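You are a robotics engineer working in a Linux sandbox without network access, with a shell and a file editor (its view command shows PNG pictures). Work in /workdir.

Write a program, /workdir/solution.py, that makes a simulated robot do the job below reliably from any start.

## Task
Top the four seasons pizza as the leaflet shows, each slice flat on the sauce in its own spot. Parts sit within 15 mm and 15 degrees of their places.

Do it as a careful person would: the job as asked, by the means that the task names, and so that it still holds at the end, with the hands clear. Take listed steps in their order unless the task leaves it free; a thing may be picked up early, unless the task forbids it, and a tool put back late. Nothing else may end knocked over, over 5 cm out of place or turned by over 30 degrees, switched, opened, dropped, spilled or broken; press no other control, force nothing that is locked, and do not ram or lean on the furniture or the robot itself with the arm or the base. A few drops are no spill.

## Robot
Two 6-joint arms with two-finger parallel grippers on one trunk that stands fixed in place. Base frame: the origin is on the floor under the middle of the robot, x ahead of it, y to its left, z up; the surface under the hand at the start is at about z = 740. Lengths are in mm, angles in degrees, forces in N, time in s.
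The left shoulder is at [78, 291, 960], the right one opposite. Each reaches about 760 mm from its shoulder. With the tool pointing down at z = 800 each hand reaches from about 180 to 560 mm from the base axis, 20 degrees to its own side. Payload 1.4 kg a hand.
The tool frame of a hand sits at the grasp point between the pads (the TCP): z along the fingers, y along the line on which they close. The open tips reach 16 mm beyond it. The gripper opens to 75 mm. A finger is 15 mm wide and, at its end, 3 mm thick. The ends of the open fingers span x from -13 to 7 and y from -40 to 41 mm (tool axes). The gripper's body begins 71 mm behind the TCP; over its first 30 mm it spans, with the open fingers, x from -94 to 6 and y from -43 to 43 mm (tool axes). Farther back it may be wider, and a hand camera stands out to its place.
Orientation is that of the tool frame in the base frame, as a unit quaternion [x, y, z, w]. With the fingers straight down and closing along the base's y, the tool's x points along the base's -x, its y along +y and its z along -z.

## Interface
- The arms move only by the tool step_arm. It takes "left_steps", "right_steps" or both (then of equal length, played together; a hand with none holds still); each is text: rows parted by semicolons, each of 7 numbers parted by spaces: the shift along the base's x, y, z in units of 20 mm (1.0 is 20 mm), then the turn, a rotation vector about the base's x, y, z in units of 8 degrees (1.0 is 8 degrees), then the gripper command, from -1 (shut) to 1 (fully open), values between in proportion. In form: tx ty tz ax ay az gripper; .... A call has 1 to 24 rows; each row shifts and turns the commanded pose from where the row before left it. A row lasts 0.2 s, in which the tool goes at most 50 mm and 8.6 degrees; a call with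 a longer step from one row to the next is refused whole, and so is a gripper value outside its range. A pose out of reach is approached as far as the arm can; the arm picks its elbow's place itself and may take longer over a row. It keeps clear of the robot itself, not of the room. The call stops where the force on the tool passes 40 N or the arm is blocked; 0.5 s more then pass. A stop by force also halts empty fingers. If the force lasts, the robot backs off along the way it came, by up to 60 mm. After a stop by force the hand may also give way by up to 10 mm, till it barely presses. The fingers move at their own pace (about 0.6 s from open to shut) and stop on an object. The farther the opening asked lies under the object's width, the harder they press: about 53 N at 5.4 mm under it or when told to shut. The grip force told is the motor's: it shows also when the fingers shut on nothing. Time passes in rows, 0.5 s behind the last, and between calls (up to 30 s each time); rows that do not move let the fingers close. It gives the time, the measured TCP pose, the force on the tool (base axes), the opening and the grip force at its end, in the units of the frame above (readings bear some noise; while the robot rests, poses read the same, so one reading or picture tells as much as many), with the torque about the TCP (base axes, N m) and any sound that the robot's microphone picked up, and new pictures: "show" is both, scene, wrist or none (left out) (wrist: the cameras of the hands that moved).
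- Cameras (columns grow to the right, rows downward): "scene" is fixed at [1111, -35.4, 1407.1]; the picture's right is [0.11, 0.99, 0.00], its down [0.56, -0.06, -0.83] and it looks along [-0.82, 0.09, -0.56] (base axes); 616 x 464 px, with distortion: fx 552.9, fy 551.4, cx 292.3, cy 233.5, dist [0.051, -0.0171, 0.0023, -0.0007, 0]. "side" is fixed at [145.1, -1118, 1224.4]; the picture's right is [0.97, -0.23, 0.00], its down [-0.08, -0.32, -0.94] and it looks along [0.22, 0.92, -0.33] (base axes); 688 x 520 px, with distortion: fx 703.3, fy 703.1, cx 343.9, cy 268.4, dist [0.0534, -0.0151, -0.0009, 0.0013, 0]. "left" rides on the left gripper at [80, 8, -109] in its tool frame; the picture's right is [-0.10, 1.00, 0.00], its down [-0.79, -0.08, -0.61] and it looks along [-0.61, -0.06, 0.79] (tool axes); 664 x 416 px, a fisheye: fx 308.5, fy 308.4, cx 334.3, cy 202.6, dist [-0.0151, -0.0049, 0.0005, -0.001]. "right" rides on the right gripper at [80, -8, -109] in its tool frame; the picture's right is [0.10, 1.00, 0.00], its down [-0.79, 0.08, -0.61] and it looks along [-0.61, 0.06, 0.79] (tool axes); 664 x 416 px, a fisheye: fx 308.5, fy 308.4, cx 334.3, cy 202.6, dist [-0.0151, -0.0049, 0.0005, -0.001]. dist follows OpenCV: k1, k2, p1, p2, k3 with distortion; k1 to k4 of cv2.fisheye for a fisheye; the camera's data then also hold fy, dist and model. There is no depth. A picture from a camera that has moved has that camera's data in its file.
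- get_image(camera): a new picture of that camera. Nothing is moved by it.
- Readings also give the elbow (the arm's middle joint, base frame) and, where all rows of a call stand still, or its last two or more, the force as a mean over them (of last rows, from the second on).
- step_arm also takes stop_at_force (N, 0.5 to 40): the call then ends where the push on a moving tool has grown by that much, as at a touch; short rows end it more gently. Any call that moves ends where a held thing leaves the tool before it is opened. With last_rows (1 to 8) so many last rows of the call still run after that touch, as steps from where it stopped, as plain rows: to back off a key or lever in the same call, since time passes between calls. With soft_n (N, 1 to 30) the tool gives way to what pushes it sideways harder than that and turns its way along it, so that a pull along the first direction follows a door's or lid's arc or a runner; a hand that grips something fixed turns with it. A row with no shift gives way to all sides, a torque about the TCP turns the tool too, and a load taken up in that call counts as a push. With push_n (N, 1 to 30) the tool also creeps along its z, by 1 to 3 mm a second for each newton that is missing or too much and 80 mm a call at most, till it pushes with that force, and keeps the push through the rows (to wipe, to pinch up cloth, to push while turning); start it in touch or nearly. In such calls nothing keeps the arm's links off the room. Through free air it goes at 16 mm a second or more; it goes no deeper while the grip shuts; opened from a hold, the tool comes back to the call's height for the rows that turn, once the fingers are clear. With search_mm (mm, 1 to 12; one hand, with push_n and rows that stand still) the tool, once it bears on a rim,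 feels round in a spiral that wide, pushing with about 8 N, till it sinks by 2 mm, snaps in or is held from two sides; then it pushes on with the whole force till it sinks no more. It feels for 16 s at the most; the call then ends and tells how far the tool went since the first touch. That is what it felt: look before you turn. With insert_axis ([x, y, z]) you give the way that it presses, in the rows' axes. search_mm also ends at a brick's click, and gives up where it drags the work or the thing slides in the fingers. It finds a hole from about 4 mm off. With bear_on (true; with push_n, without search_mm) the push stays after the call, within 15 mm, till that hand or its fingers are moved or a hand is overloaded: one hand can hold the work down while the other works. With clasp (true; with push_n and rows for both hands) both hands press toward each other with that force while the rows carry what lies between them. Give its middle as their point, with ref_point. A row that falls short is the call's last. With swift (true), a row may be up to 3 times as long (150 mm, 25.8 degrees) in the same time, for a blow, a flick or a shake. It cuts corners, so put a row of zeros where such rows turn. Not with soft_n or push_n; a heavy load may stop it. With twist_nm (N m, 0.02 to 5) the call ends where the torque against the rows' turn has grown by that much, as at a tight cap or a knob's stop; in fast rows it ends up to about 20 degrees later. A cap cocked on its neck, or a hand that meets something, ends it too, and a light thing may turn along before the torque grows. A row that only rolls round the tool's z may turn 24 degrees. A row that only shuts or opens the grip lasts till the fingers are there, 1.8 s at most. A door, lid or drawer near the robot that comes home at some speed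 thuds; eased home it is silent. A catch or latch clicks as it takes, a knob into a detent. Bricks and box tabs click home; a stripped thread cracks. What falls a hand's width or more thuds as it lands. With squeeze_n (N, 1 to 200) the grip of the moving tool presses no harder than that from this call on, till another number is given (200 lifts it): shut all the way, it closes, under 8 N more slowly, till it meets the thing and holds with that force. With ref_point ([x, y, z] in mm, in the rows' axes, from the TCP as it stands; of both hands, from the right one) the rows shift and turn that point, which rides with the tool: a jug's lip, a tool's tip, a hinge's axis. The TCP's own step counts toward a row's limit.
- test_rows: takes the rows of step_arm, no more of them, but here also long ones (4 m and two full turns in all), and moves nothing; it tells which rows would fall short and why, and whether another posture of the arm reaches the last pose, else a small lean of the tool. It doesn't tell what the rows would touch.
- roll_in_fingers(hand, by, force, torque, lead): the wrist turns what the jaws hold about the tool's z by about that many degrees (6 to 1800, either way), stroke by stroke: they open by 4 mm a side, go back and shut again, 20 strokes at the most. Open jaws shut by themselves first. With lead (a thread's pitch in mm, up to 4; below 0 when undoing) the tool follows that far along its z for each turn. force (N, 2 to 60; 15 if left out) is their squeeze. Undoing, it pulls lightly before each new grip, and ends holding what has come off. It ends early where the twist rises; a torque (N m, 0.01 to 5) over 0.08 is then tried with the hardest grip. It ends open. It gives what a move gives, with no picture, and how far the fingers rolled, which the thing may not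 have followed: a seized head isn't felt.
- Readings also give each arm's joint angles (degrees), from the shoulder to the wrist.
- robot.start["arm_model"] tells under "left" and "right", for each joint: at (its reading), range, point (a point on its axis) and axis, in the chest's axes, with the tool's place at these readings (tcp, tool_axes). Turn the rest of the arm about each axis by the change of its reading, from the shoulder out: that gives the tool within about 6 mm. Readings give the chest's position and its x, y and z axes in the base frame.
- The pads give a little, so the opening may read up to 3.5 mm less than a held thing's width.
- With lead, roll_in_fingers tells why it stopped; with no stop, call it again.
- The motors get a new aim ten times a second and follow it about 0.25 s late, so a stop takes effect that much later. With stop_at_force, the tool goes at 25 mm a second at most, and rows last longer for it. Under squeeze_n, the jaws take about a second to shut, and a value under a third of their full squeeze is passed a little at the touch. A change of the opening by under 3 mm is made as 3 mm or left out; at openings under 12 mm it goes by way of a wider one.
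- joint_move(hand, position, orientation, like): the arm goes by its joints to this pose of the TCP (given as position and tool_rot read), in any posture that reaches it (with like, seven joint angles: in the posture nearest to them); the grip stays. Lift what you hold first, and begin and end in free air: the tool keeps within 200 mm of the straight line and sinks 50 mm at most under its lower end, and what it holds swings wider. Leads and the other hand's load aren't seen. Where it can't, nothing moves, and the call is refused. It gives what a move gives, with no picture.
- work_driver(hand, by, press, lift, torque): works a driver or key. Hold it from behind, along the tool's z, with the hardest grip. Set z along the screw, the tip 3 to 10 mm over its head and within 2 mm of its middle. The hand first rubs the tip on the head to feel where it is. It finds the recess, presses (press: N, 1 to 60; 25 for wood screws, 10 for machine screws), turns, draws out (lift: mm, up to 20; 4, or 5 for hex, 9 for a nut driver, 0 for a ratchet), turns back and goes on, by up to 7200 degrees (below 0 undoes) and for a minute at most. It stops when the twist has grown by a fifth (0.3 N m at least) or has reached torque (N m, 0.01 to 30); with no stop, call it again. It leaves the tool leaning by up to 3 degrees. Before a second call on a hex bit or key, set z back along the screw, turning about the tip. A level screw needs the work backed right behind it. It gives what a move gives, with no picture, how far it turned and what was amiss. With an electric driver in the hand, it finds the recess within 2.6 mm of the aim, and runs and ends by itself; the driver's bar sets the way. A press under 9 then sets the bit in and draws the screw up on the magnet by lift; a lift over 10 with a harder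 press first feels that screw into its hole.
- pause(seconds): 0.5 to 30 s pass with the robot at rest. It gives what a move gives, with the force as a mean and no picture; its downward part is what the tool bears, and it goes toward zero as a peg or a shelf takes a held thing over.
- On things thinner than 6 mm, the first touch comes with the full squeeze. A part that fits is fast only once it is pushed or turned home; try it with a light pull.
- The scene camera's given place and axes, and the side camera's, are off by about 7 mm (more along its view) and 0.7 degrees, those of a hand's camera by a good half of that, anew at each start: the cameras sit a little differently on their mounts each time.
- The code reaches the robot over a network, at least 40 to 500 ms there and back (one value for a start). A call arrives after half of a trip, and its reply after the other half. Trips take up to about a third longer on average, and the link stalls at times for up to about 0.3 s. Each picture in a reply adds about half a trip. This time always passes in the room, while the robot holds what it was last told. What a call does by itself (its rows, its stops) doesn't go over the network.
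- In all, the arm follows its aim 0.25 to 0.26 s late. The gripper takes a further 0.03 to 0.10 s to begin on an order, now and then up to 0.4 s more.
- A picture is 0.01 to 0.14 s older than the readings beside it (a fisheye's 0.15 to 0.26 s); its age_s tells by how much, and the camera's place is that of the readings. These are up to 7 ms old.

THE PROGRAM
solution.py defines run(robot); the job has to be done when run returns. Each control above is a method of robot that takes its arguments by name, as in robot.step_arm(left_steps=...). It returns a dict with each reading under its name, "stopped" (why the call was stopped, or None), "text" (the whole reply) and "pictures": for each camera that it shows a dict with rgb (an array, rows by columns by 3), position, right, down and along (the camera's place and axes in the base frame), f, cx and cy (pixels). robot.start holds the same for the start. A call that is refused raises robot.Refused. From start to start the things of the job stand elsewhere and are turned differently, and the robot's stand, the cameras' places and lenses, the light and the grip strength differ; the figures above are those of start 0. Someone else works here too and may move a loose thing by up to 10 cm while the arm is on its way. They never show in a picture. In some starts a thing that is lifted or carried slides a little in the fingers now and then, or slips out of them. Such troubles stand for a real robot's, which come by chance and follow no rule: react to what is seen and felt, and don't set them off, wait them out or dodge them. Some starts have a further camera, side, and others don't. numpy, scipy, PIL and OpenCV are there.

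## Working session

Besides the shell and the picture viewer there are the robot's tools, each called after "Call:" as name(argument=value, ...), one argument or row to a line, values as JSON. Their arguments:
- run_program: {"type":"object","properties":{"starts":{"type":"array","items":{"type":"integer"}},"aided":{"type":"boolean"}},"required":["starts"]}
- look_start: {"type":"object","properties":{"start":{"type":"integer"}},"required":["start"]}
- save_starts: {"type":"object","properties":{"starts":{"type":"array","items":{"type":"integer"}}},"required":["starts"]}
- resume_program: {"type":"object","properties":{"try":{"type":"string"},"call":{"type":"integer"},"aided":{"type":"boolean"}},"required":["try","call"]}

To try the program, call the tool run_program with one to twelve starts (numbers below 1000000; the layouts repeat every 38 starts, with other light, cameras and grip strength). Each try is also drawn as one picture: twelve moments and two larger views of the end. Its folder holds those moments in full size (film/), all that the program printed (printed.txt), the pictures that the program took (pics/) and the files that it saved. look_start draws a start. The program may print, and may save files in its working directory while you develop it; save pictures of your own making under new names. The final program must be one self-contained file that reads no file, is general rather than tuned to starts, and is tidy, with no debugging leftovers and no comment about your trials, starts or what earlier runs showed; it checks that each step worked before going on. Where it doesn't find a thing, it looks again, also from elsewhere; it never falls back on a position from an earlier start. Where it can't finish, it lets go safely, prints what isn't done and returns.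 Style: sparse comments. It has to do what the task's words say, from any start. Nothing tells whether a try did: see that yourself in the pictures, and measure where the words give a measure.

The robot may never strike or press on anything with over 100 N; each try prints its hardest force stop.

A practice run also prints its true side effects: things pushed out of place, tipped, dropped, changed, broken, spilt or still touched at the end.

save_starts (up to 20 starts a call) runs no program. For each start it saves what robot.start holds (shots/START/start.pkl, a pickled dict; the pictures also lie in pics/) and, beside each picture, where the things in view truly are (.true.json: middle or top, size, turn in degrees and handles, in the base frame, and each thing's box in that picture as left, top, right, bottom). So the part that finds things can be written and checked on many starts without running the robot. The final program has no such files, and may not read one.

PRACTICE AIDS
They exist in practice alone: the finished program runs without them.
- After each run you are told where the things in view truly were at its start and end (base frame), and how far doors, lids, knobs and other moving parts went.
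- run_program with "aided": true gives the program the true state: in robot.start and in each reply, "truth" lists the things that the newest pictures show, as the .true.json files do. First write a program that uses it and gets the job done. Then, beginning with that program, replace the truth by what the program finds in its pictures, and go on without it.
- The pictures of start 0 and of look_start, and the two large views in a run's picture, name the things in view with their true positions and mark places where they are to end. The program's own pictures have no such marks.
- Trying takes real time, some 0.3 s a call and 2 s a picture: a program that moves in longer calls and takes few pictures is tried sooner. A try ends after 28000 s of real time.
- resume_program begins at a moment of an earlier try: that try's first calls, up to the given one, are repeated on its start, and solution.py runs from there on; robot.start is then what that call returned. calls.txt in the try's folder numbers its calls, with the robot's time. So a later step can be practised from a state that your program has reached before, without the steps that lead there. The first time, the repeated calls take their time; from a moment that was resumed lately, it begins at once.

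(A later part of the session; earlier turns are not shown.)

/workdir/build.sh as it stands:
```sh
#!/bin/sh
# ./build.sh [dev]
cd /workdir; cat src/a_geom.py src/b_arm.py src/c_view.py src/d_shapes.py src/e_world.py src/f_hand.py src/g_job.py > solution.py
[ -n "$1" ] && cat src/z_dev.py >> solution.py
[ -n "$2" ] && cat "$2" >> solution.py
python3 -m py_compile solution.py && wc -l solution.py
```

```bash
cd /workdir; cat src/f_hand.py src/z_dev.py
```

```text
def tool_pose(stance):
    """A stance is x and y between the pads, z of the fingertips, yaw and pitch."""
    R = attitude(*stance[3:])
    return stance[:3] - np.r_[(R @ PAD)[:2], min(R[2] @ NEAR_TIP, R[2] @ FAR_TIP)], R


def at_height(stance, z):
    return np.r_[stance[:2], z, stance[3:]]


def camera_pose(picture):
    axes = np.array([picture[key] for key in ("right", "down", "along")]).T
    return np.array(picture["position"]), Rotation.from_matrix(axes).as_matrix()


class Hand:
    """One arm, steered by where its fingers truly are."""

    def __init__(self, robot, side, world):
        self.robot, self.side, self.world = robot, side, world
        self.arm = Arm(robot.start, side)
        self.slots = np.arange(36) + 36 * (side == "right")
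        self.outward = 1 if side == "left" else -1
        self.q, self.slack = self.arm.rest, np.zeros(6)
        self.read(robot.start)
        self.stay()
        self.opening, self.squeeze_limit = self.width, 200
        self.held = self.hold = self.view = self.camera_slopes = None

        picture = robot.start["pictures"][side]
        self.mount = self.nominal = joined(inverted(self.reading), camera_pose(picture))
        self.mount_fits = []
        self.find_mount(picture)
        view = View(picture, joined(self.pose(), self.mount))
        view.cover_gripper(self.pose(), self.width)
        self.gains = view.white_balance(WORK_AREA.mean(0), TABLE)

    def read(self, reply):
        def value(name):
            return reply[f"{self.side}_{name}"]

        self.reading = np.array(value("position")), Rotation.from_quat(value("tool_rot")).as_matrix()
        self.width, self.squeeze = value("width"), value("finger_force")
        q = np.radians(value("joint angles"))[self.arm.joints]
        turn = np.degrees(q - self.q)
        self.q, self.slack = q, np.where(abs(turn) > 0.15, np.sign(turn), self.slack)
        self.world.drift(self, norm(turn))

    def pose(self, change=0):
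        true = self.arm.true_pose(self.q, self.slack, self.world.errors[self.slots] + change)
        return moved(self.reading, step_between(self.arm.forward(self.q)[:2], true))

    def stay(self):
        """Takes the place where the hand has stopped as the one it was sent to."""
        t, R = self.pose()
        angles = bearing(R[:, 1]) - 90, -np.degrees(np.arcsin(R[2, 0]))
        self.command = self.reading
        self.stance = self.unwound(np.r_[t - tool_pose(np.r_[0, 0, 0, angles])[0], angles])

    def heading(self, xy):
        return bearing(xy - self.arm.foot[:2])

    def unwound(self, stance):
        heading = self.heading(stance[:2])
        return np.r_[stance[:3], heading + wrap(stance[3] - heading), stance[4]]

    def reaches(self, stance):
        """Whether the arm can stand there, its camera clear of the trunk."""
        if abs(wrap(stance[3] - self.heading(stance[:2]))) > 100:
            return False
        goal = tool_pose(stance)
        q = self.arm.inverse(goal, 0, self.world.errors[self.slots], margin=4)
        return q is not None and all(norm(np.maximum(placed(pose, CAMERA_MIDDLE)[::2] - TRUNK_EDGE, 0)) > 42
                                     for pose in (goal, self.arm.forward(q)[:2]))

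    def aim(self, stance, origin, again):
        """The reading at a stance, and the command that gets there from `origin` against friction."""
        goal, errors = tool_pose(stance), self.world.errors[self.slots]
        q = self.arm.inverse(goal, self.slack, errors, margin=0)
        if q is None:
            return [moved(goal, step_between(self.pose(), self.reading))] * 2
        target, slopes = self.arm.forward(q)[:2], self.arm.slopes(q)
        way = np.clip(np.linalg.solve(slopes, step_between(origin, target)) / 0.15, -1, 1)
        target = moved(target, step_between(self.arm.true_pose(q, np.where(abs(way) < 1, self.slack, way), errors), goal))
        lead = self.arm.sticking(q)
        if again:
            lead = np.clip(np.sign(way) * np.linalg.solve(slopes, step_between(origin, self.command)), lead, lead + 0.3)
        return target, moved(target, slopes @ (lead * way))

    def send(self, poses, openings):
        """Commands a row for each pose. False if the robot stopped or fell short on the way."""
        rows = []
        for pose, opening in zip(poses, openings):
            step = step_between(self.command, pose) / np.repeat([20, 8], 3)
            rows.append(" ".join(f"{value:.4f}" for value in [*step, min(opening / 37.5 - 1, 1)]))
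            self.command, self.opening = pose, opening
        for first in range(0, len(rows), 24):
            steps = {f"{self.side}_steps": ";".join(rows[first:first + 24])}
            reply = self.robot.step_arm(**steps, squeeze_n=self.squeeze_limit)
            self.read(reply)
            if reply["stopped"] or f"{self.side} hand out of reach" in reply["text"]:
                self.stay()
                return False
        return True

    def move(self, *stances, pace=40, again=False):
        """Straight legs through the stances, at up to `pace` mm a row."""
        poses, target, command = [], self.reading, self.command
        for stance in stances:
            start, end = self.stance, self.unwound(stance)
            before = step_between(tool_pose(start), command)
            target, command = self.aim(end, target, again)
            after = step_between(tool_pose(end), command)
            whole = end - start
            effort = max(norm(whole[:3] + after[:3] - before[:3]) / pace, (norm(whole[3:]) + norm((after - before)[3:])) / 7.5)
            count = int(np.ceil(effort + min(2, 2 * effort - 0.6))) or 1
            speeds = np.minimum(np.minimum(np.arange(count) + 1, count - np.arange(count)), 3)
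            poses += [moved(tool_pose(start + part * whole), before + part * (after - before))
                      for part in np.cumsum(speeds) / speeds.sum()]
            self.stance = end
        if not self.send(poses, [self.opening] * len(poses)):
            return False
        if self.stance[2] > SAUCE + 12:  # in free air, a miss tells of an error in the command as known here
            self.command = moved(self.command, 0.15 * np.clip(step_between(target, self.reading), -4, 4))
        return True

    def miss(self):
        return step_between(self.pose(), tool_pose(self.stance))[:3]

    def shift(self, stance, within=1.5):
        """A short, slow and exact move. Gives the distance that is left."""
        for count in range(4):
            if not self.move(stance, pace=15, again=count > 0):
                return np.inf
            if norm(self.miss()) < within + 0.4 * count or self.miss()[2] < -6:
                break
        return norm(self.miss())

    def rise(self, z=CLEAR, pace=20):
        return self.stance[2] > z - 1 or self.move(at_height(self.stance, z), pace=pace)

    def travel(self, stance):
        """Up, across and down."""
        legs = [at_height(self.stance, CLEAR)] * int(self.stance[2] < CLEAR - 1)
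        legs += [at_height(stance, CLEAR)] * int(stance[2] < CLEAR - 1)
        return self.move(*legs, stance, pace=30 if self.held else 45)

    def set_fingers(self, *openings):
        self.send([self.command] * len(openings), openings)

    def open(self, opening):
        self.opening = opening
        for _ in range(3):
            if opening - self.width > 2 or self.width - opening > 3:
                self.set_fingers(opening)
        self.squeeze_limit = 200

    def shut(self):
        """Closes on the crust and keeps up a light squeeze. Gives the width of what is held."""
        self.squeeze_limit = 4
        for _ in range(3):
            self.set_fingers(0, 0, 0)
            if self.squeeze > 2:
                break
        return self.width

    def pinch(self, width):
        """Closes on a soft slice by the opening alone, since a set squeeze overshoots and dents it.

        The fingers make no small steps, so each tighter try comes by way of a wider opening.
        """
        opening = width - 1
        self.set_fingers(opening)
        while self.squeeze < 1.7 and opening > width - 6:
            opening -= min((3.1 - self.squeeze) / 1.7, 1.5)
            self.set_fingers(opening + 8.5, opening)
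        return self.squeeze >= 1.7

    @property
    def holding(self):
        return self.squeeze > 0.6

    def find_mount(self, picture):
        """Tells from the fingers in its picture how the camera sits on the hand."""
        fit = Fingers(self.width).locate(View(picture, self.nominal))
        if fit.support > 0.75:
            self.mount_fits.append(step_between(self.nominal, joined(inverted(fit.pose), self.nominal)))
            self.mount = moved(self.nominal, np.median(self.mount_fits, axis=0))

    def look(self, picture=None):
        picture = picture or self.robot.get_image(camera=self.side)["pictures"][self.side]
        self.reading = joined(camera_pose(picture), inverted(self.nominal))
        if len(self.mount_fits) < 5 and self.width > 70:
            self.find_mount(picture)
        tool = self.pose()
        view = self.view = View(picture, joined(tool, self.mount), self.gains)
        view.cover_gripper(tool, self.width)
        self.camera_slopes = 100 * np.array([step_between(view.pose, joined(self.pose(change), self.mount))
                                             for change in 0.01 * np.eye(36)]).T
        if self.held:
            self.check_hold(view, tool)
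        self.world.observe(self)

    def check_hold(self, view, tool):
        """Measures how the held slice, which gives a little, sits between the fingers."""
        thing, across = self.held, tool[1][:, 1]
        t, R = thing.pose = joined(tool, self.hold)
        natural = np.ptp(thing.shape.footprint @ (across @ R)[:2])
        squash = np.eye(3) - np.clip(1 - (self.width + 1) / natural, 0, 0.2) * np.outer(across, across)
        guess = t, squash @ R
        fit = (thing.shape.measure(view, guess, (2, 2, 1.5, 4, 4, 6))
               or thing.shape.measure(view, thing.shape.align(view, guess), (5, 5, 3, 12, 12, 12)))
        if fit and norm(fit.pose[0] - t) < 15:
            thing.pose = fit.pose[0], Rotation.from_matrix(np.linalg.solve(squash, fit.pose[1])).as_matrix()
            thing.sightings = [(view, thing.pose)]
            self.hold = joined(inverted(tool), thing.pose)
        view.cover(thing.hull(), 3)


# ---- development harness (not in the final program)
import pickle, traceback, functools, time as _time
_run = run
_log, _calls, _truth, _lines = [], [], {}, []
def _say(*a):
    _lines.append(' '.join(str(x) for x in a))
class _Proxy:
    def __init__(s, r):
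        s._r, s.Refused = r, r.Refused
        s.start = s._note('start', {}, r.start)
    def _note(s, name, kw, reply):
        _log.append((name, kw, reply)); _calls.append(_time.time())
        if reply.get('stopped'): _say('   STOP', len(_log) - 1, reply['stopped'][:90])
        return {k: v for k, v in reply.items() if k != 'truth'}
    def __getattr__(s, name):
        return lambda **kw: s._note(name, kw, getattr(s._r, name)(**kw))
def _fmt(x):
    if isinstance(x, dict): return ''
    if isinstance(x, Hand): return x.side[0].upper()
    if isinstance(x, Thing): return x.shape.name[:4] + str(np.round(x.pose[0]).astype(int).tolist())
    if isinstance(x, Spot): return 'spot' + str(np.round(x.offset).astype(int).tolist())
    if isinstance(x, Grip): return 'g%d' % x.turn
    if isinstance(x, (np.ndarray, float)): return str(np.round(x, 1).tolist()).replace(' ', '')
    if isinstance(x, (list, tuple)): return '(' + ' '.join(map(_fmt, x)) + ')'
    return getattr(x, 'name', None) or ('f' if callable(x) else str(x))
def _trace(cls, name, extra=None):
    f = getattr(cls, name)
    def g(s, *a, **k):
        n, args = len(_log), _fmt(a); out = f(s, *a, **k)
        _say(n, '%.0fs' % next((r['time'] for _, _, r in _log[::-1] if 'time' in r), 0), name, args, '->', _fmt(out), extra(s, *a) if extra else '', '+%d' % (len(_log) - n))
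        return out
    setattr(cls, name, g)
def _errs(hand, *a):
    T = _log and _log[-1][2].get("truth") or []; out = []; w = hand.world
    for t in w.things + ([hand.held] if hand.held else []):
        if not t.seen_in(hand.view):
            if t.misses or t is hand.held: out.append(t.shape.name[:3] + '-miss')
            continue
        c = [x for x in T if t.shape.name in x['name']]
        if not c: out.append(t.shape.name[:3]); continue
        x = min(c, key=lambda x: norm(t.xy - x['centre'][:2])); d = t.xy - x['centre'][:2]
        z = t.pose[0][2] - (x['foot_top_z'][1] - 9 * (t.shape is BASE))
        out.append('%s%s(%.0f,%.0f,%.0f%s)' % ('H' * (t is hand.held), t.shape.name[:3], *d, z, ',%.0f' % wrap(t.yaw - x['yaw'] - 90 * (t.shape is MUSHROOM)) if t.shape in (BASE, MUSHROOM) else ''))
    return hand.side[0].upper() + ' ' + ' '.join(out)
for _n in ('stroke', 'seat_base', 'plan_transfer', 'pick', 'place', 'find_base', 'seat', 'landing'): _trace(Job, _n)
_trace(Hand, 'look', _errs); _trace(Hand, 'shut'); _trace(Hand, 'set_fingers', lambda h, *a: 'w%.1f F%.1f' % (h.width, h.squeeze)); _trace(Hand, 'shift'); _trace(Hand, 'move', lambda h, *a: _fmt(h.miss()) + (' F%.1f' % h.squeeze if h.held else '')); _trace(World, 'forget_base')
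def _verdict():
    T = next((r['truth'] for _, _, r in _log[::-1] if r.get('truth')), None)
    if not T: return 'no truth'
    b = [t for t in T if t['name'] == 'pizza base']
    if not b: return 'no base'
    b = b[0]; out = []; worst = 0
    for shape, places in LEAFLET:
        c = [t for t in T if shape.name in t['name']]
        for p in places:
            xy = b['centre'][:2] + turned(polar(*p), b['yaw'] + 90)
            t = min(c, key=lambda t: norm(xy - t['centre'][:2]), default=None)
            if t is None: out.append('none'); worst = 99; continue
            d = norm(xy - t['centre'][:2]); dz = t['foot_top_z'][0] - 760; a = wrap(t['yaw'] - b['yaw']) * (shape is MUSHROOM)
            out.append('%.0f' % d + ('z%d' % dz if abs(dz) > 1 else '') + ('t%d' % t['tilt'] if t['tilt'] > 2 else '') + ('/%d' % a if shape is MUSHROOM else ''))
            worst = max(worst, d, abs(a), t['tilt'], 5 * abs(dz))
    return ('OK ' if worst < 15 else 'FAIL ') + ' '.join(out) + ' yaw %d' % b['yaw']
def run(robot):
    t0 = _time.time(); p = _Proxy(robot)
    try: _run(p)
    except Exception: _say(traceback.format_exc()); print(traceback.format_exc()[-600:])
    finally:
        if 'truth' in robot.start: p.get_image(camera='scene')
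        print(_verdict(), 'calls', len(_log), 'pics', sum(n == 'get_image' for n, _, _ in _log), 'real %.0f' % (_time.time() - t0))
        open('trace.txt', 'w').write('\n'.join(_lines) + '\n' + _verdict() + '\n')
        pickle.dump(_log, open('log.pkl', 'wb')); pickle.dump(_calls, open('times.pkl', 'wb'))
```

```bash
cd /workdir; cat src/g_job.py
```

```text
TURNS = np.arange(-180, 180, 10.0)
PITCHES = (14, 20, 26, 31, 36, 40)


def crowding(gap, wanted):
    return np.maximum(wanted - gap, 0) ** 2


class Grip:
    """A slice between the pads, with the hand turned by `turn` against it."""

    def __init__(self, shape, turn):
        outline = turned(shape.footprint, -turn)
        across = outline[:, 1]
        along = sum(outline[abs(across - end) < 0.5, 0].mean() for end in (across.min(), across.max()))
        self.turn, self.width = turn, np.ptp(across)
        self.middle = turned(np.array([along, across.min() + across.max()]) / 2, turn)

    def fingers(self, play):
        """Points of the fingertips in the slice's frame, opened by `play` a side."""
        points = [[x, side * (self.width / 2 + y)] for x in (-10, -4, 3, 10)
                  for y in (0, play + 3.5) for side in (1, -1)]
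        return self.middle + turned(points, self.turn)

    def stance(self, xy, yaw, z, pitch):
        return np.r_[xy + turned(self.middle, yaw), z, yaw + self.turn, pitch]


class Spot:
    """A place of the leaflet, which goes with the base."""

    def __init__(self, world, shape, offset):
        self.world, self.shape, self.offset = world, shape, offset

    @property
    def yaw(self):
        return self.world.base.yaw + LEAFLET_UP

    @property
    def xy(self):
        return self.world.base.xy + turned(self.offset, self.yaw)

    def holds(self, thing):
        flat = abs(thing.floor - self.world.base.pose[0][2]) < 3.5 and thing.pose[1][2, 2] > np.cos(np.radians(7))
        upright = thing.shape is not MUSHROOM or abs(wrap(thing.yaw - self.yaw)) < 9
        return thing.shape is self.shape and norm(thing.xy - self.xy) < 10.5 and flat and upright

    def blocked_by(self, thing):
        return thing.distance(self.xy) < self.shape.radius - 8

    def filled(self):
        return self.world.base is not None and any(map(self.holds, self.world.things))


class Job:
    def __init__(self, robot):
        self.world = World()
        self.hands = [Hand(robot, side, self.world) for side in ("left", "right")]
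        self.spots = [Spot(self.world, shape, polar(*place)) for shape, places in LEAFLET for place in places]
        self.busy = list(self.hands)

    def use(self, hand):
        """Parks the other hand out of the way."""
        for other in self.busy:
            if other is not hand:
                other.travel(np.array([300, 420 * other.outward, 900, 0, 0]))
        self.busy = [hand]
        return hand

    def nearest_hands(self, xy):
        return sorted(self.hands, key=lambda hand: norm(xy - hand.arm.foot[:2]) - 60 * (hand in self.busy))

    def open_spots(self):
        return [spot for spot in self.spots if not spot.filled()]

    def spot_for(self, thing):
        """The first open spot of a slice's kind on which no other lies."""
        others = [other for other in self.spare(self.world.toppings()) if other is not thing]
        free = [spot for spot in self.open_spots()
                if spot.shape is thing.shape and not any(map(spot.blocked_by, others))]
        return min(free, key=lambda spot: not spot.blocked_by(thing), default=None)

    def spare(self, things):
        return [thing for thing in things if not any(spot.holds(thing) for spot in self.spots)]

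    def look_from(self, hand, *stance):
        stance = np.array(stance, float)
        if not hand.reaches(stance):
            return False
        hand.opening = 75
        self.use(hand).travel(stance)
        hand.look()
        return True

    def search(self, hands, found):
        """Looks over the table, ever more closely, till `found` says so."""
        rounds = [[(420, 300, 860, 8), (520, 330, 850, 20), (280, 260, 870, 0)],
                  [(300, 450, 850, 0), (450, 450, 840, 14), (450, 130, 850, 14), (280, 80, 850, 0)],
                  [(x, y, 830, 14 + (x > 400) * 10) for y in (440, 300, 160, 20) for x in (310, 400, 490)]]
        for places in rounds:
            for hand in hands:
                for x, y, z, pitch in places:
                    if found():
                        return True
                    y *= hand.outward
                    self.look_from(hand, x, y, z, hand.heading(np.array([x, y])) / 2, pitch)
        return bool(found())

    def look_at_base(self, hand, xy, slant=0):
        """A picture of the whole base from above."""
        yaw = hand.heading(xy) + slant
        return any(self.look_from(hand, *xy - polar(back, yaw), z, yaw, pitch) for back, z, pitch
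                   in ((55, 865, 10), (70, 855, 14), (90, 850, 20), (110, 845, 26), (140, 845, 32)))

    def find_base(self, near=None):
        """Takes the base's pose afresh, from close by."""
        world = self.world
        for slant in (0, 0, 30, -30):
            if near is None:
                if not self.search(self.hands, lambda: world.base):
                    return False
                near = world.base.xy
            world.forget_base()
            for hand in self.nearest_hands(near):
                if not world.base:
                    self.look_at_base(hand, near, slant)
            if world.base and norm(world.base.xy - near) < 45:
                return True
            near = world.base.xy if world.base else None
        return world.base is not None

    def seat(self):
        """Where the base is to lie: the middle of its board, as nearly as the arms' reach allows."""
        middle = (self.world.all_of(BOARD) or [self.world.base])[0].xy
        places = middle + square(90, 3).reshape(-1, 2)
        reach = [norm(places + spot.offset - self.hands[spot.shape not in (TOMATO, MUSHROOM)].arm.foot[:2])
                 for spot in self.spots]
        return places[(norm(places - middle) + 10 * np.maximum(np.max(reach, axis=0) - 635, 0)).argmin()]

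    def plan_stroke(self, seat):
        """The best way to slide the base by its crust: a hand and its stances.

        Drawn sideways by the crust, the base turns about a point beyond its middle.
        """
        base, pivot = self.world.base, 80
        to_turn = wrap(-LEAFLET_UP - base.yaw)
        side, turn, pull = np.mgrid[0:360:10, -50:51:2.5, -50:101:4].reshape(3, -1)

        def middle(part, i=slice(None)):
            half = side[i] + part * turn[i] / 2
            swing = 2 * pivot * np.sin(np.radians(part * turn[i] / 2))
            return base.xy + polar(part * pull[i], half) + polar(swing, half + 90)

        off = norm(middle(1) - seat)
        cost = abs(to_turn - turn) + 0.6 * off + 3 * np.maximum(off - 40, 0) + 0.05 * np.maximum(-pull, 0)
        best = [np.flatnonzero(side == one)[np.argsort(cost[side == one])[[0, 30, 120]]] for one in np.unique(side)]
        plans = []
        for i in np.ravel(best):
            parts = np.linspace(0, 1, 4)
            path = middle(parts, i) + polar(115, side[i] + parts * turn[i])
            z = placed(base.pose, lifted(polar(105, side[i] - base.yaw), 0))[2] + 1.5
            inner = base.xy + polar(96, side[i] + np.array([-5, 0, 5]))
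            if self.world.room(inner, z, base).min() < 4 or path[:, 0].max() > seat[0] + 140:
                continue
            for hand in self.hands:
                yaws = side[i] + parts * turn[i] + 90
                yaws += 180 * (abs(wrap(yaws.mean() - hand.heading(path.mean(0)))) > 90)
                plans += [(cost[i] + 0.1 * pitch + 2 * (hand not in self.busy), hand,
                           np.c_[lifted(path, z), yaws, [pitch] * 4]) for pitch in PITCHES[::2]]
        for _, hand, stances in sorted(plans, key=lambda plan: plan[0]):
            if all(map(hand.reaches, stances[[0, 3, 1]])):
                return hand, stances
        return None

    def stroke(self, hand, stances):
        """Pinches the crust and slides the base. Gives where its middle should now be."""
        base = self.world.base
        before = base.pose[0]
        hand.opening = 38
        self.use(hand).travel(at_height(stances[0], stances[0, 2] + 22))
        hand.open(38)
        hand.look()
        if base not in self.world.things or norm(base.pose[0] - before) > 12:
            return base.xy
        stances = stances + np.r_[base.pose[0] - before, 0, 0]
        end = base.xy
        if hand.shift(stances[0], 2) < 4 and 9 < hand.shut() < 25:
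            hand.move(*stances[1:], pace=20)
            end = hand.stance[:2] + turned(base.xy - stances[0, :2], hand.stance[3] - stances[0, 3])
        hand.open(32)
        hand.rise()
        return end

    def seat_base(self):
        """Slides and turns the base till it lies on its board the way up that the leaflet shows."""
        for _ in range(14):
            if not self.world.base:
                return False
            base, seat = self.world.base, self.seat()
            if norm(base.xy - seat) < 9 and abs(wrap(base.yaw + LEAFLET_UP)) < 5:
                return True
            plan = self.plan_stroke(seat)
            if not plan or not self.find_base(self.stroke(*plan)):
                return False
        return False

    def pick_costs(self, thing, grips):
        points = thing.xy + turned([grip.fingers(4) for grip in grips], thing.yaw)
        room = self.world.room(points, thing.floor + 3, thing).min(-1)
        widths = np.array([grip.width for grip in grips])
        cost = crowding(room, 5) + 1000 * (widths > widths.min() + 1.8)
        if thing not in self.world.toppings():
            rims = [thing.room_to_rims(points, view, pose[0]).min(-1) for view, pose in thing.sightings]
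            cost += np.mean(crowding(np.array(rims), 5), axis=0) if rims else 0
        cost += (30 * polar(1, TURNS + thing.yaw + 90) @ thing.pose[1][:2, 2]) ** 2
        for yaw in thing.failed_yaws:
            cost += 40 * (abs(wrap(2 * (TURNS + thing.yaw - yaw))) < 50)
        return cost

    def place_costs(self, spot, grips, without=None):
        """For each grip: how crowded the best place round the spot is, and that place."""
        shifts = square(7, 1).reshape(-1, 2)
        places = spot.xy + shifts[norm(shifts) < 7.1]
        outline = places[:, None] + turned(spot.shape.footprint, spot.yaw)
        cost = 2 * crowding(self.world.room(outline, SAUCE + 3, without).min(-1), 6)
        cost += 0.25 * norm(places - spot.xy) ** 2
        for other in self.spots:
            if other is not spot and norm(other.xy - spot.xy) < 65 and not other.filled():
                cost += 0.5 * crowding(other.shape.distance(turned(outline - other.xy, -other.yaw)).min(-1), 8)
        best = np.argsort(cost)[:40]
        fingers = places[best, None] + turned([grip.fingers(2) for grip in grips], spot.yaw)[:, None]
        cost = cost[best] + crowding(self.world.room(fingers, SAUCE + 3, without).min(-1), 4)
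        return cost.min(1), places[best[cost.argmin(1)]]

    def plan_transfer(self, thing, spot, hands):
        """The hand, pitch and grip that best take a slice to a spot."""
        grips = [Grip(thing.shape, turn) for turn in TURNS]
        picking, placing = self.pick_costs(thing, grips), self.place_costs(spot, grips, thing)[0]
        twist = abs(wrap(TURNS[:, None] - TURNS)) * (thing.shape is MUSHROOM)
        plans = []
        for hand in hands:
            strain = [(wrap(TURNS + at.yaw - hand.heading(at.xy)) / 40) ** 2 for at in (thing, spot)]
            if norm(hand.stance[:2] - thing.xy) < 25:
                strain[0] += 5 * (abs(wrap(TURNS + thing.yaw - hand.stance[3])) > 6)
            cost = (picking + strain[0])[:, None] + placing + strain[1] + np.where(twist > 0, 300 + 5 * twist, 0)
            pairs = np.argwhere((cost < 1000) & (strain[0] < 12)[:, None] & (strain[1] < 7))
            plans += [(cost[i, j] + 0.4 * pitch, hand, pitch, i, j) for i, j in pairs for pitch in PITCHES]

        @functools.cache
        def reaches(hand, pitch, i, at):
            return hand.reaches(grips[i].stance(at.xy, at.yaw, (thing.floor if at is thing else SAUCE) + 3, pitch))

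        for _, hand, pitch, i, j in sorted(plans, key=lambda plan: plan[0]):
            if reaches(hand, pitch, i, thing) and reaches(hand, pitch, j, spot):
                return hand, pitch, grips[i]
        return None

    def hover(self, thing, spot):
        """Brings a hand over a slice and looks at it. Gives the hand, pitch and grip, or None."""
        hands, hand = self.nearest_hands(thing.xy), None
        for count in range(4):
            plan = self.plan_transfer(thing, spot, hands)
            if not plan:
                break
            _, pitch, grip = plan
            stance = grip.stance(thing.xy, thing.yaw, max(thing.pose[0][2] + 18, SAUCE + 16), pitch)
            if hand and thing.seen_in(hand.view) and (count > 2 or norm(hand.unwound(stance) - hand.stance) < 18):
                return plan
            hand = self.use(plan[0])
            hands, hand.opening = [hand], grip.width + 9
            hand.travel(stance)
            hand.look()
            if thing not in self.world.things or not self.world.base:
                return None
        thing.failed_yaws.append(hand.stance[3] if hand else 0)
        return None

    def pick(self, thing, spot):
        """Takes up a slice. Gives the hand that holds it, or None."""
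        plan = self.hover(thing, spot)
        if not plan:
            return None
        hand, pitch, grip = plan
        stance = grip.stance(thing.xy, thing.yaw, thing.floor + 2.5, pitch)
        hand.open(grip.width + 9)
        thing.failed_yaws.append(stance[3])
        if (hand.shift(at_height(stance, thing.pose[0][2] + 4), 2) < 4 and hand.shift(stance) < 3
                and hand.pinch(grip.width)):
            t, R = joined(inverted(hand.pose()), thing.pose)
            t[1] = turned(-grip.middle, -grip.turn)[1]
            hand.held, hand.hold = thing, (t, R)
            self.world.forget(thing)
            return hand
        hand.open(grip.width + 9)
        hand.rise()
        hand.look()
        return None

    def landing(self, hand, spot):
        """The stance that stands the held slice in its spot, or None if there is no way."""
        base, shape, pitch = self.world.base, hand.held.shape, hand.stance[4]
        in_hand = -bearing((attitude(0, pitch) @ hand.hold[1])[:, 0])
        twists = np.array([0, -4, 4, -8, 8]) if shape is MUSHROOM else TURNS
        turns = twists + (in_hand if shape is MUSHROOM else hand.stance[3] - spot.yaw)
        costs, places = self.place_costs(spot, [Grip(shape, turn) for turn in turns])
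        costs += (wrap(spot.yaw + turns - hand.heading(spot.xy)) / 40) ** 2
        if shape is MUSHROOM:
            costs += 3 * twists ** 2
        elif norm(hand.stance[:2] - spot.xy) < 25:
            costs += 5 * (twists != 0)
        for i in np.argsort(costs):
            stance = np.r_[0, 0, 0, spot.yaw + turns[i], pitch]
            pose = joined(tool_pose(stance), hand.hold)
            lowest = placed(pose, lifted(shape.footprint, -shape.height))[:, 2].min()
            sauce = placed(base.pose, lifted(turned(places[i] - base.xy, -base.yaw), 0))[2]
            stance[:3] = *places[i] - pose[0][:2], sauce + np.clip(-lowest - SINK / 2, 1, 6)
            if hand.reaches(stance):
                return hand.unwound(stance)
        return None

    def let_go(self, hand):
        thing, hand.held = hand.held, None
        thing.pose = joined(hand.pose(), hand.hold)
        hand.open(hand.opening + 8)
        hand.rise(pace=15)
        return thing

    def place(self, hand, spot):
        """Carries the held slice to a spot and lets it go there, else puts it back."""
        world, shape = self.world, hand.held.shape
        origin, looked = hand.stance, False
        for count in range(5):
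            stance = self.landing(hand, spot) if world.base and hand.holding else None
            if stance is None:
                break
            above = at_height(stance, stance[2] + 16)
            if not looked or norm(above - hand.stance) > 8:
                looked = hand.travel(above) and hand.holding
                if looked:
                    hand.look()
                    spot = world.base and self.spot_for(hand.held)
                    if not spot:
                        break
                continue
            aside = norm(step_between(hand.pose(), tool_pose(above))[:2])
            if (aside < 1.2 or hand.shift(above, 1.2) < 4) and hand.holding:
                hand.shift(stance)
                thing = self.let_go(hand)
                top = world.base.pose[0][2] - SINK + shape.height
                world.lay(shape, (lifted(thing.xy, top), spin(UP * np.radians(thing.yaw))))
                hand.look()
                return
        if hand.holding:
            hand.travel(at_height(origin, origin[2] + 1))
        self.let_go(hand)
        hand.opening = 75
        hand.move(at_height(hand.stance, 835))
        hand.look()

    def next_slice(self):
        """The slice to move next: one that lies in the way of the leaflet's next step, else one for it."""
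        world, shape = self.world, self.open_spots()[0].shape
        spots = [spot for spot in self.open_spots() if spot.shape is shape]
        strays = [thing for thing in self.spare(world.toppings())
                  if thing.shape is shape or any(spot.blocked_by(thing) for spot in spots)]
        for thing in sorted(strays, key=lambda thing: -thing.floor):
            if self.spot_for(thing):
                return thing
        hands = self.hands if shape in (TOMATO, MUSHROOM) else self.hands[::-1]
        self.search(hands, lambda: not world.base or self.spare(world.all_of(shape)))
        return min(self.spare(world.all_of(shape)) if world.base else [], default=None,
                   key=lambda thing: norm(thing.xy - spots[0].xy) + 300 * len(thing.failed_yaws))

    def work(self):
        world = self.world
        for _ in range(26):
            if not world.base:
                if not self.find_base():
                    return
                self.look_at_base(next(hand for hand in self.hands if hand not in self.busy), world.base.xy)
                self.seat_base()
            elif self.open_spots():
                thing = self.next_slice()
                spot = thing and self.spot_for(thing)
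                hand = spot and self.pick(thing, spot)
                if hand:
                    self.place(hand, spot)
                elif world.base and not spot:
                    return
            else:
                self.look_at_base(self.nearest_hands(world.base.xy)[0], world.base.xy)
                if not self.open_spots():
                    return


def run(robot):
    job = Job(robot)
    job.work()
    job.use(None)
    missing = [spot.shape.name for spot in job.open_spots()]
    print("Not done: " + ", ".join(missing) if missing else "The pizza is topped.")
```

```bash
cd /workdir; ./build.sh dev
```

```text
1637 solution.py
```

Call:
run_program(
  starts=[0,4],
  aided=true,
)

```text
start 0: the program ran to its end; ended at 524 s after 299 calls; force stops 0; side effects: top tomato0 broken; top tomato2 broken; picture: runs/016_start0/film.png
truly, at the start (base frame, mm): pizza base middle [367.0, 39.0, 761.0], turned -46.0 degrees; mozzarella slice middle [512.0, -208.0, 750.0], turned -84.0 degrees; tomato slice middle [356.0, 400.0, 749.0], turned 167.0 degrees; tomato slice middle [471.0, 380.0, 749.0], turned 60.0 degrees; tomato slice middle [225.0, 417.0, 745.0], turned -84.0 degrees; mushroom slice middle [308.0, 306.0, 749.0], turned -96.0 degrees; mushroom slice middle [387.0, 297.0, 749.0], turned -96.0 degrees; mushroom slice middle [467.0, 288.0, 749.0], turned -96.0 degrees; courgette slice middle [342.0, -307.0, 749.0], turned -84.0 degrees; courgette slice middle [422.0, -298.0, 749.0], turned -84.0 degrees; courgette slice middle [501.0, -289.0, 749.0], turned -84.0 degrees; olive ring middle [294.0, -231.0, 749.0], turned -84.0 degrees; olive ring middle [343.0, -226.0, 749.0], turned -84.0 degrees; olive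 ring middle [393.0, -220.0, 749.0], turned -84.0 degrees; olive ring middle [443.0, -215.0, 749.0], turned -84.0 degrees; round pizza board middle [433.0, 51.0, 746.0], turned -102.0 degrees
truly, at the end (base frame, mm): pizza base middle [433.0, 56.0, 761.0], turned -88.0 degrees; mozzarella slice middle [431.0, 61.0, 766.0], turned -53.0 degrees; tomato slice middle [356.0, 399.0, 749.0], turned 172.0 degrees; tomato slice middle [465.0, 91.0, 766.0], turned 20.0 degrees; tomato slice middle [461.0, 133.0, 766.0], turned 74.0 degrees; mushroom slice middle [308.0, 306.0, 749.0], turned -96.0 degrees; mushroom slice middle [387.0, 297.0, 749.0], turned -96.0 degrees; mushroom slice middle [467.0, 288.0, 749.0], turned -96.0 degrees; courgette slice middle [342.0, -307.0, 749.0], turned -84.0 degrees; courgette slice middle [422.0, -298.0, 749.0], turned -84.0 degrees; courgette slice middle [501.0, -289.0, 749.0], turned -84.0 degrees; olive ring middle [294.0, -231.0, 749.0], turned -84.0 degrees; olive ring middle [343.0, -226.0, 749.0], turned -84.0 degrees; olive ring middle [393.0, -220.0, 749.0], turned -84.0 degrees; olive ring middle [443.0, -215.0, 749.0], turned -84.0 degrees; steel topping tray middle [392.0, 337.0, 745.0], turned -96.0 degrees
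Not done: tomato, mushroom, mushroom, mushroom, courgette, courgette, courgette, olive, olive, olive, olive
FAIL 5 0 6 42 264z-16/-8 306z-16/-8 269z-16/-8 320z-16 279z-16 321z-16 308z-16 351z-16 334z-16 307z-16 yaw -88 calls 300 pics 83 real 1513

start 4: the program ran to its end; ended at 518 s after 300 calls; force stops 0; side effects: none; picture: runs/016_start4/film.png
truly, at the start (base frame, mm): pizza base middle [523.0, 180.0, 763.0], turned 24.0 degrees; mozzarella slice middle [613.0, -182.0, 750.0], turned -77.0 degrees; tomato slice middle [305.0, 342.0, 745.0], turned -29.0 degrees; tomato slice middle [452.0, 468.0, 745.0], turned -12.0 degrees; tomato slice middle [321.0, 444.0, 745.0], turned -153.0 degrees; mushroom slice middle [405.0, 298.0, 749.0], turned -91.0 degrees; mushroom slice middle [485.0, 297.0, 750.0], turned -91.0 degrees; mushroom slice middle [565.0, 296.0, 750.0], turned -91.0 degrees; courgette slice middle [456.0, -300.0, 749.0], turned -77.0 degrees; courgette slice middle [534.0, -282.0, 749.0], turned -77.0 degrees; courgette slice middle [611.0, -264.0, 749.0], turned -77.0 degrees; olive ring middle [399.0, -231.0, 749.0], turned -77.0 degrees; olive ring middle [447.0, -220.0, 749.0], turned -77.0 degrees; olive ring middle [496.0, -209.0, 749.0], turned -77.0 degrees; olive ring middle [545.0, -197.0, 749.0], turned -77.0 degrees; steel topping tray middle [486.0, 337.0, 745.0], turned -91.0 degrees
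truly, at the end (base frame, mm): pizza base middle [533.0, 29.0, 761.0], turned -51.0 degrees; mozzarella slice middle [530.0, 26.0, 766.0], turned -47.0 degrees; tomato slice middle [511.0, 111.0, 765.0], turned -110.0 degrees; tomato slice middle [539.0, 76.0, 765.0], turned -41.0 degrees; tomato slice middle [319.0, 442.0, 746.0], turned -154.0 degrees; mushroom slice middle [405.0, 298.0, 749.0], turned -91.0 degrees; mushroom slice middle [503.0, 294.0, 749.0], turned -102.0 degrees; mushroom slice middle [587.0, 277.0, 749.0], turned -102.0 degrees; courgette slice middle [456.0, -300.0, 749.0], turned -77.0 degrees; courgette slice middle [534.0, -282.0, 749.0], turned -77.0 degrees; courgette slice middle [611.0, -264.0, 749.0], turned -77.0 degrees; olive ring middle [399.0, -231.0, 749.0], turned -77.0 degrees; olive ring middle [447.0, -220.0, 749.0], turned -77.0 degrees; olive ring middle [496.0, -209.0, 749.0], turned -77.0 degrees; olive ring middle [545.0, -197.0, 749.0], turned -77.0 degrees; steel topping tray middle [486.0, 337.0, 745.0], turned -91.0 degrees
Not done: tomato, tomato, mushroom, mushroom, mushroom, courgette, courgette, courgette, olive, olive, olive, olive
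FAIL 4 1 3 41 254z-16/-51 285z-16/-51 232z-16/-51 259z-16 220z-16 238z-16 239z-16 280z-16 251z-16 218z-16 yaw -51 calls 301 pics 99 real 1418
```

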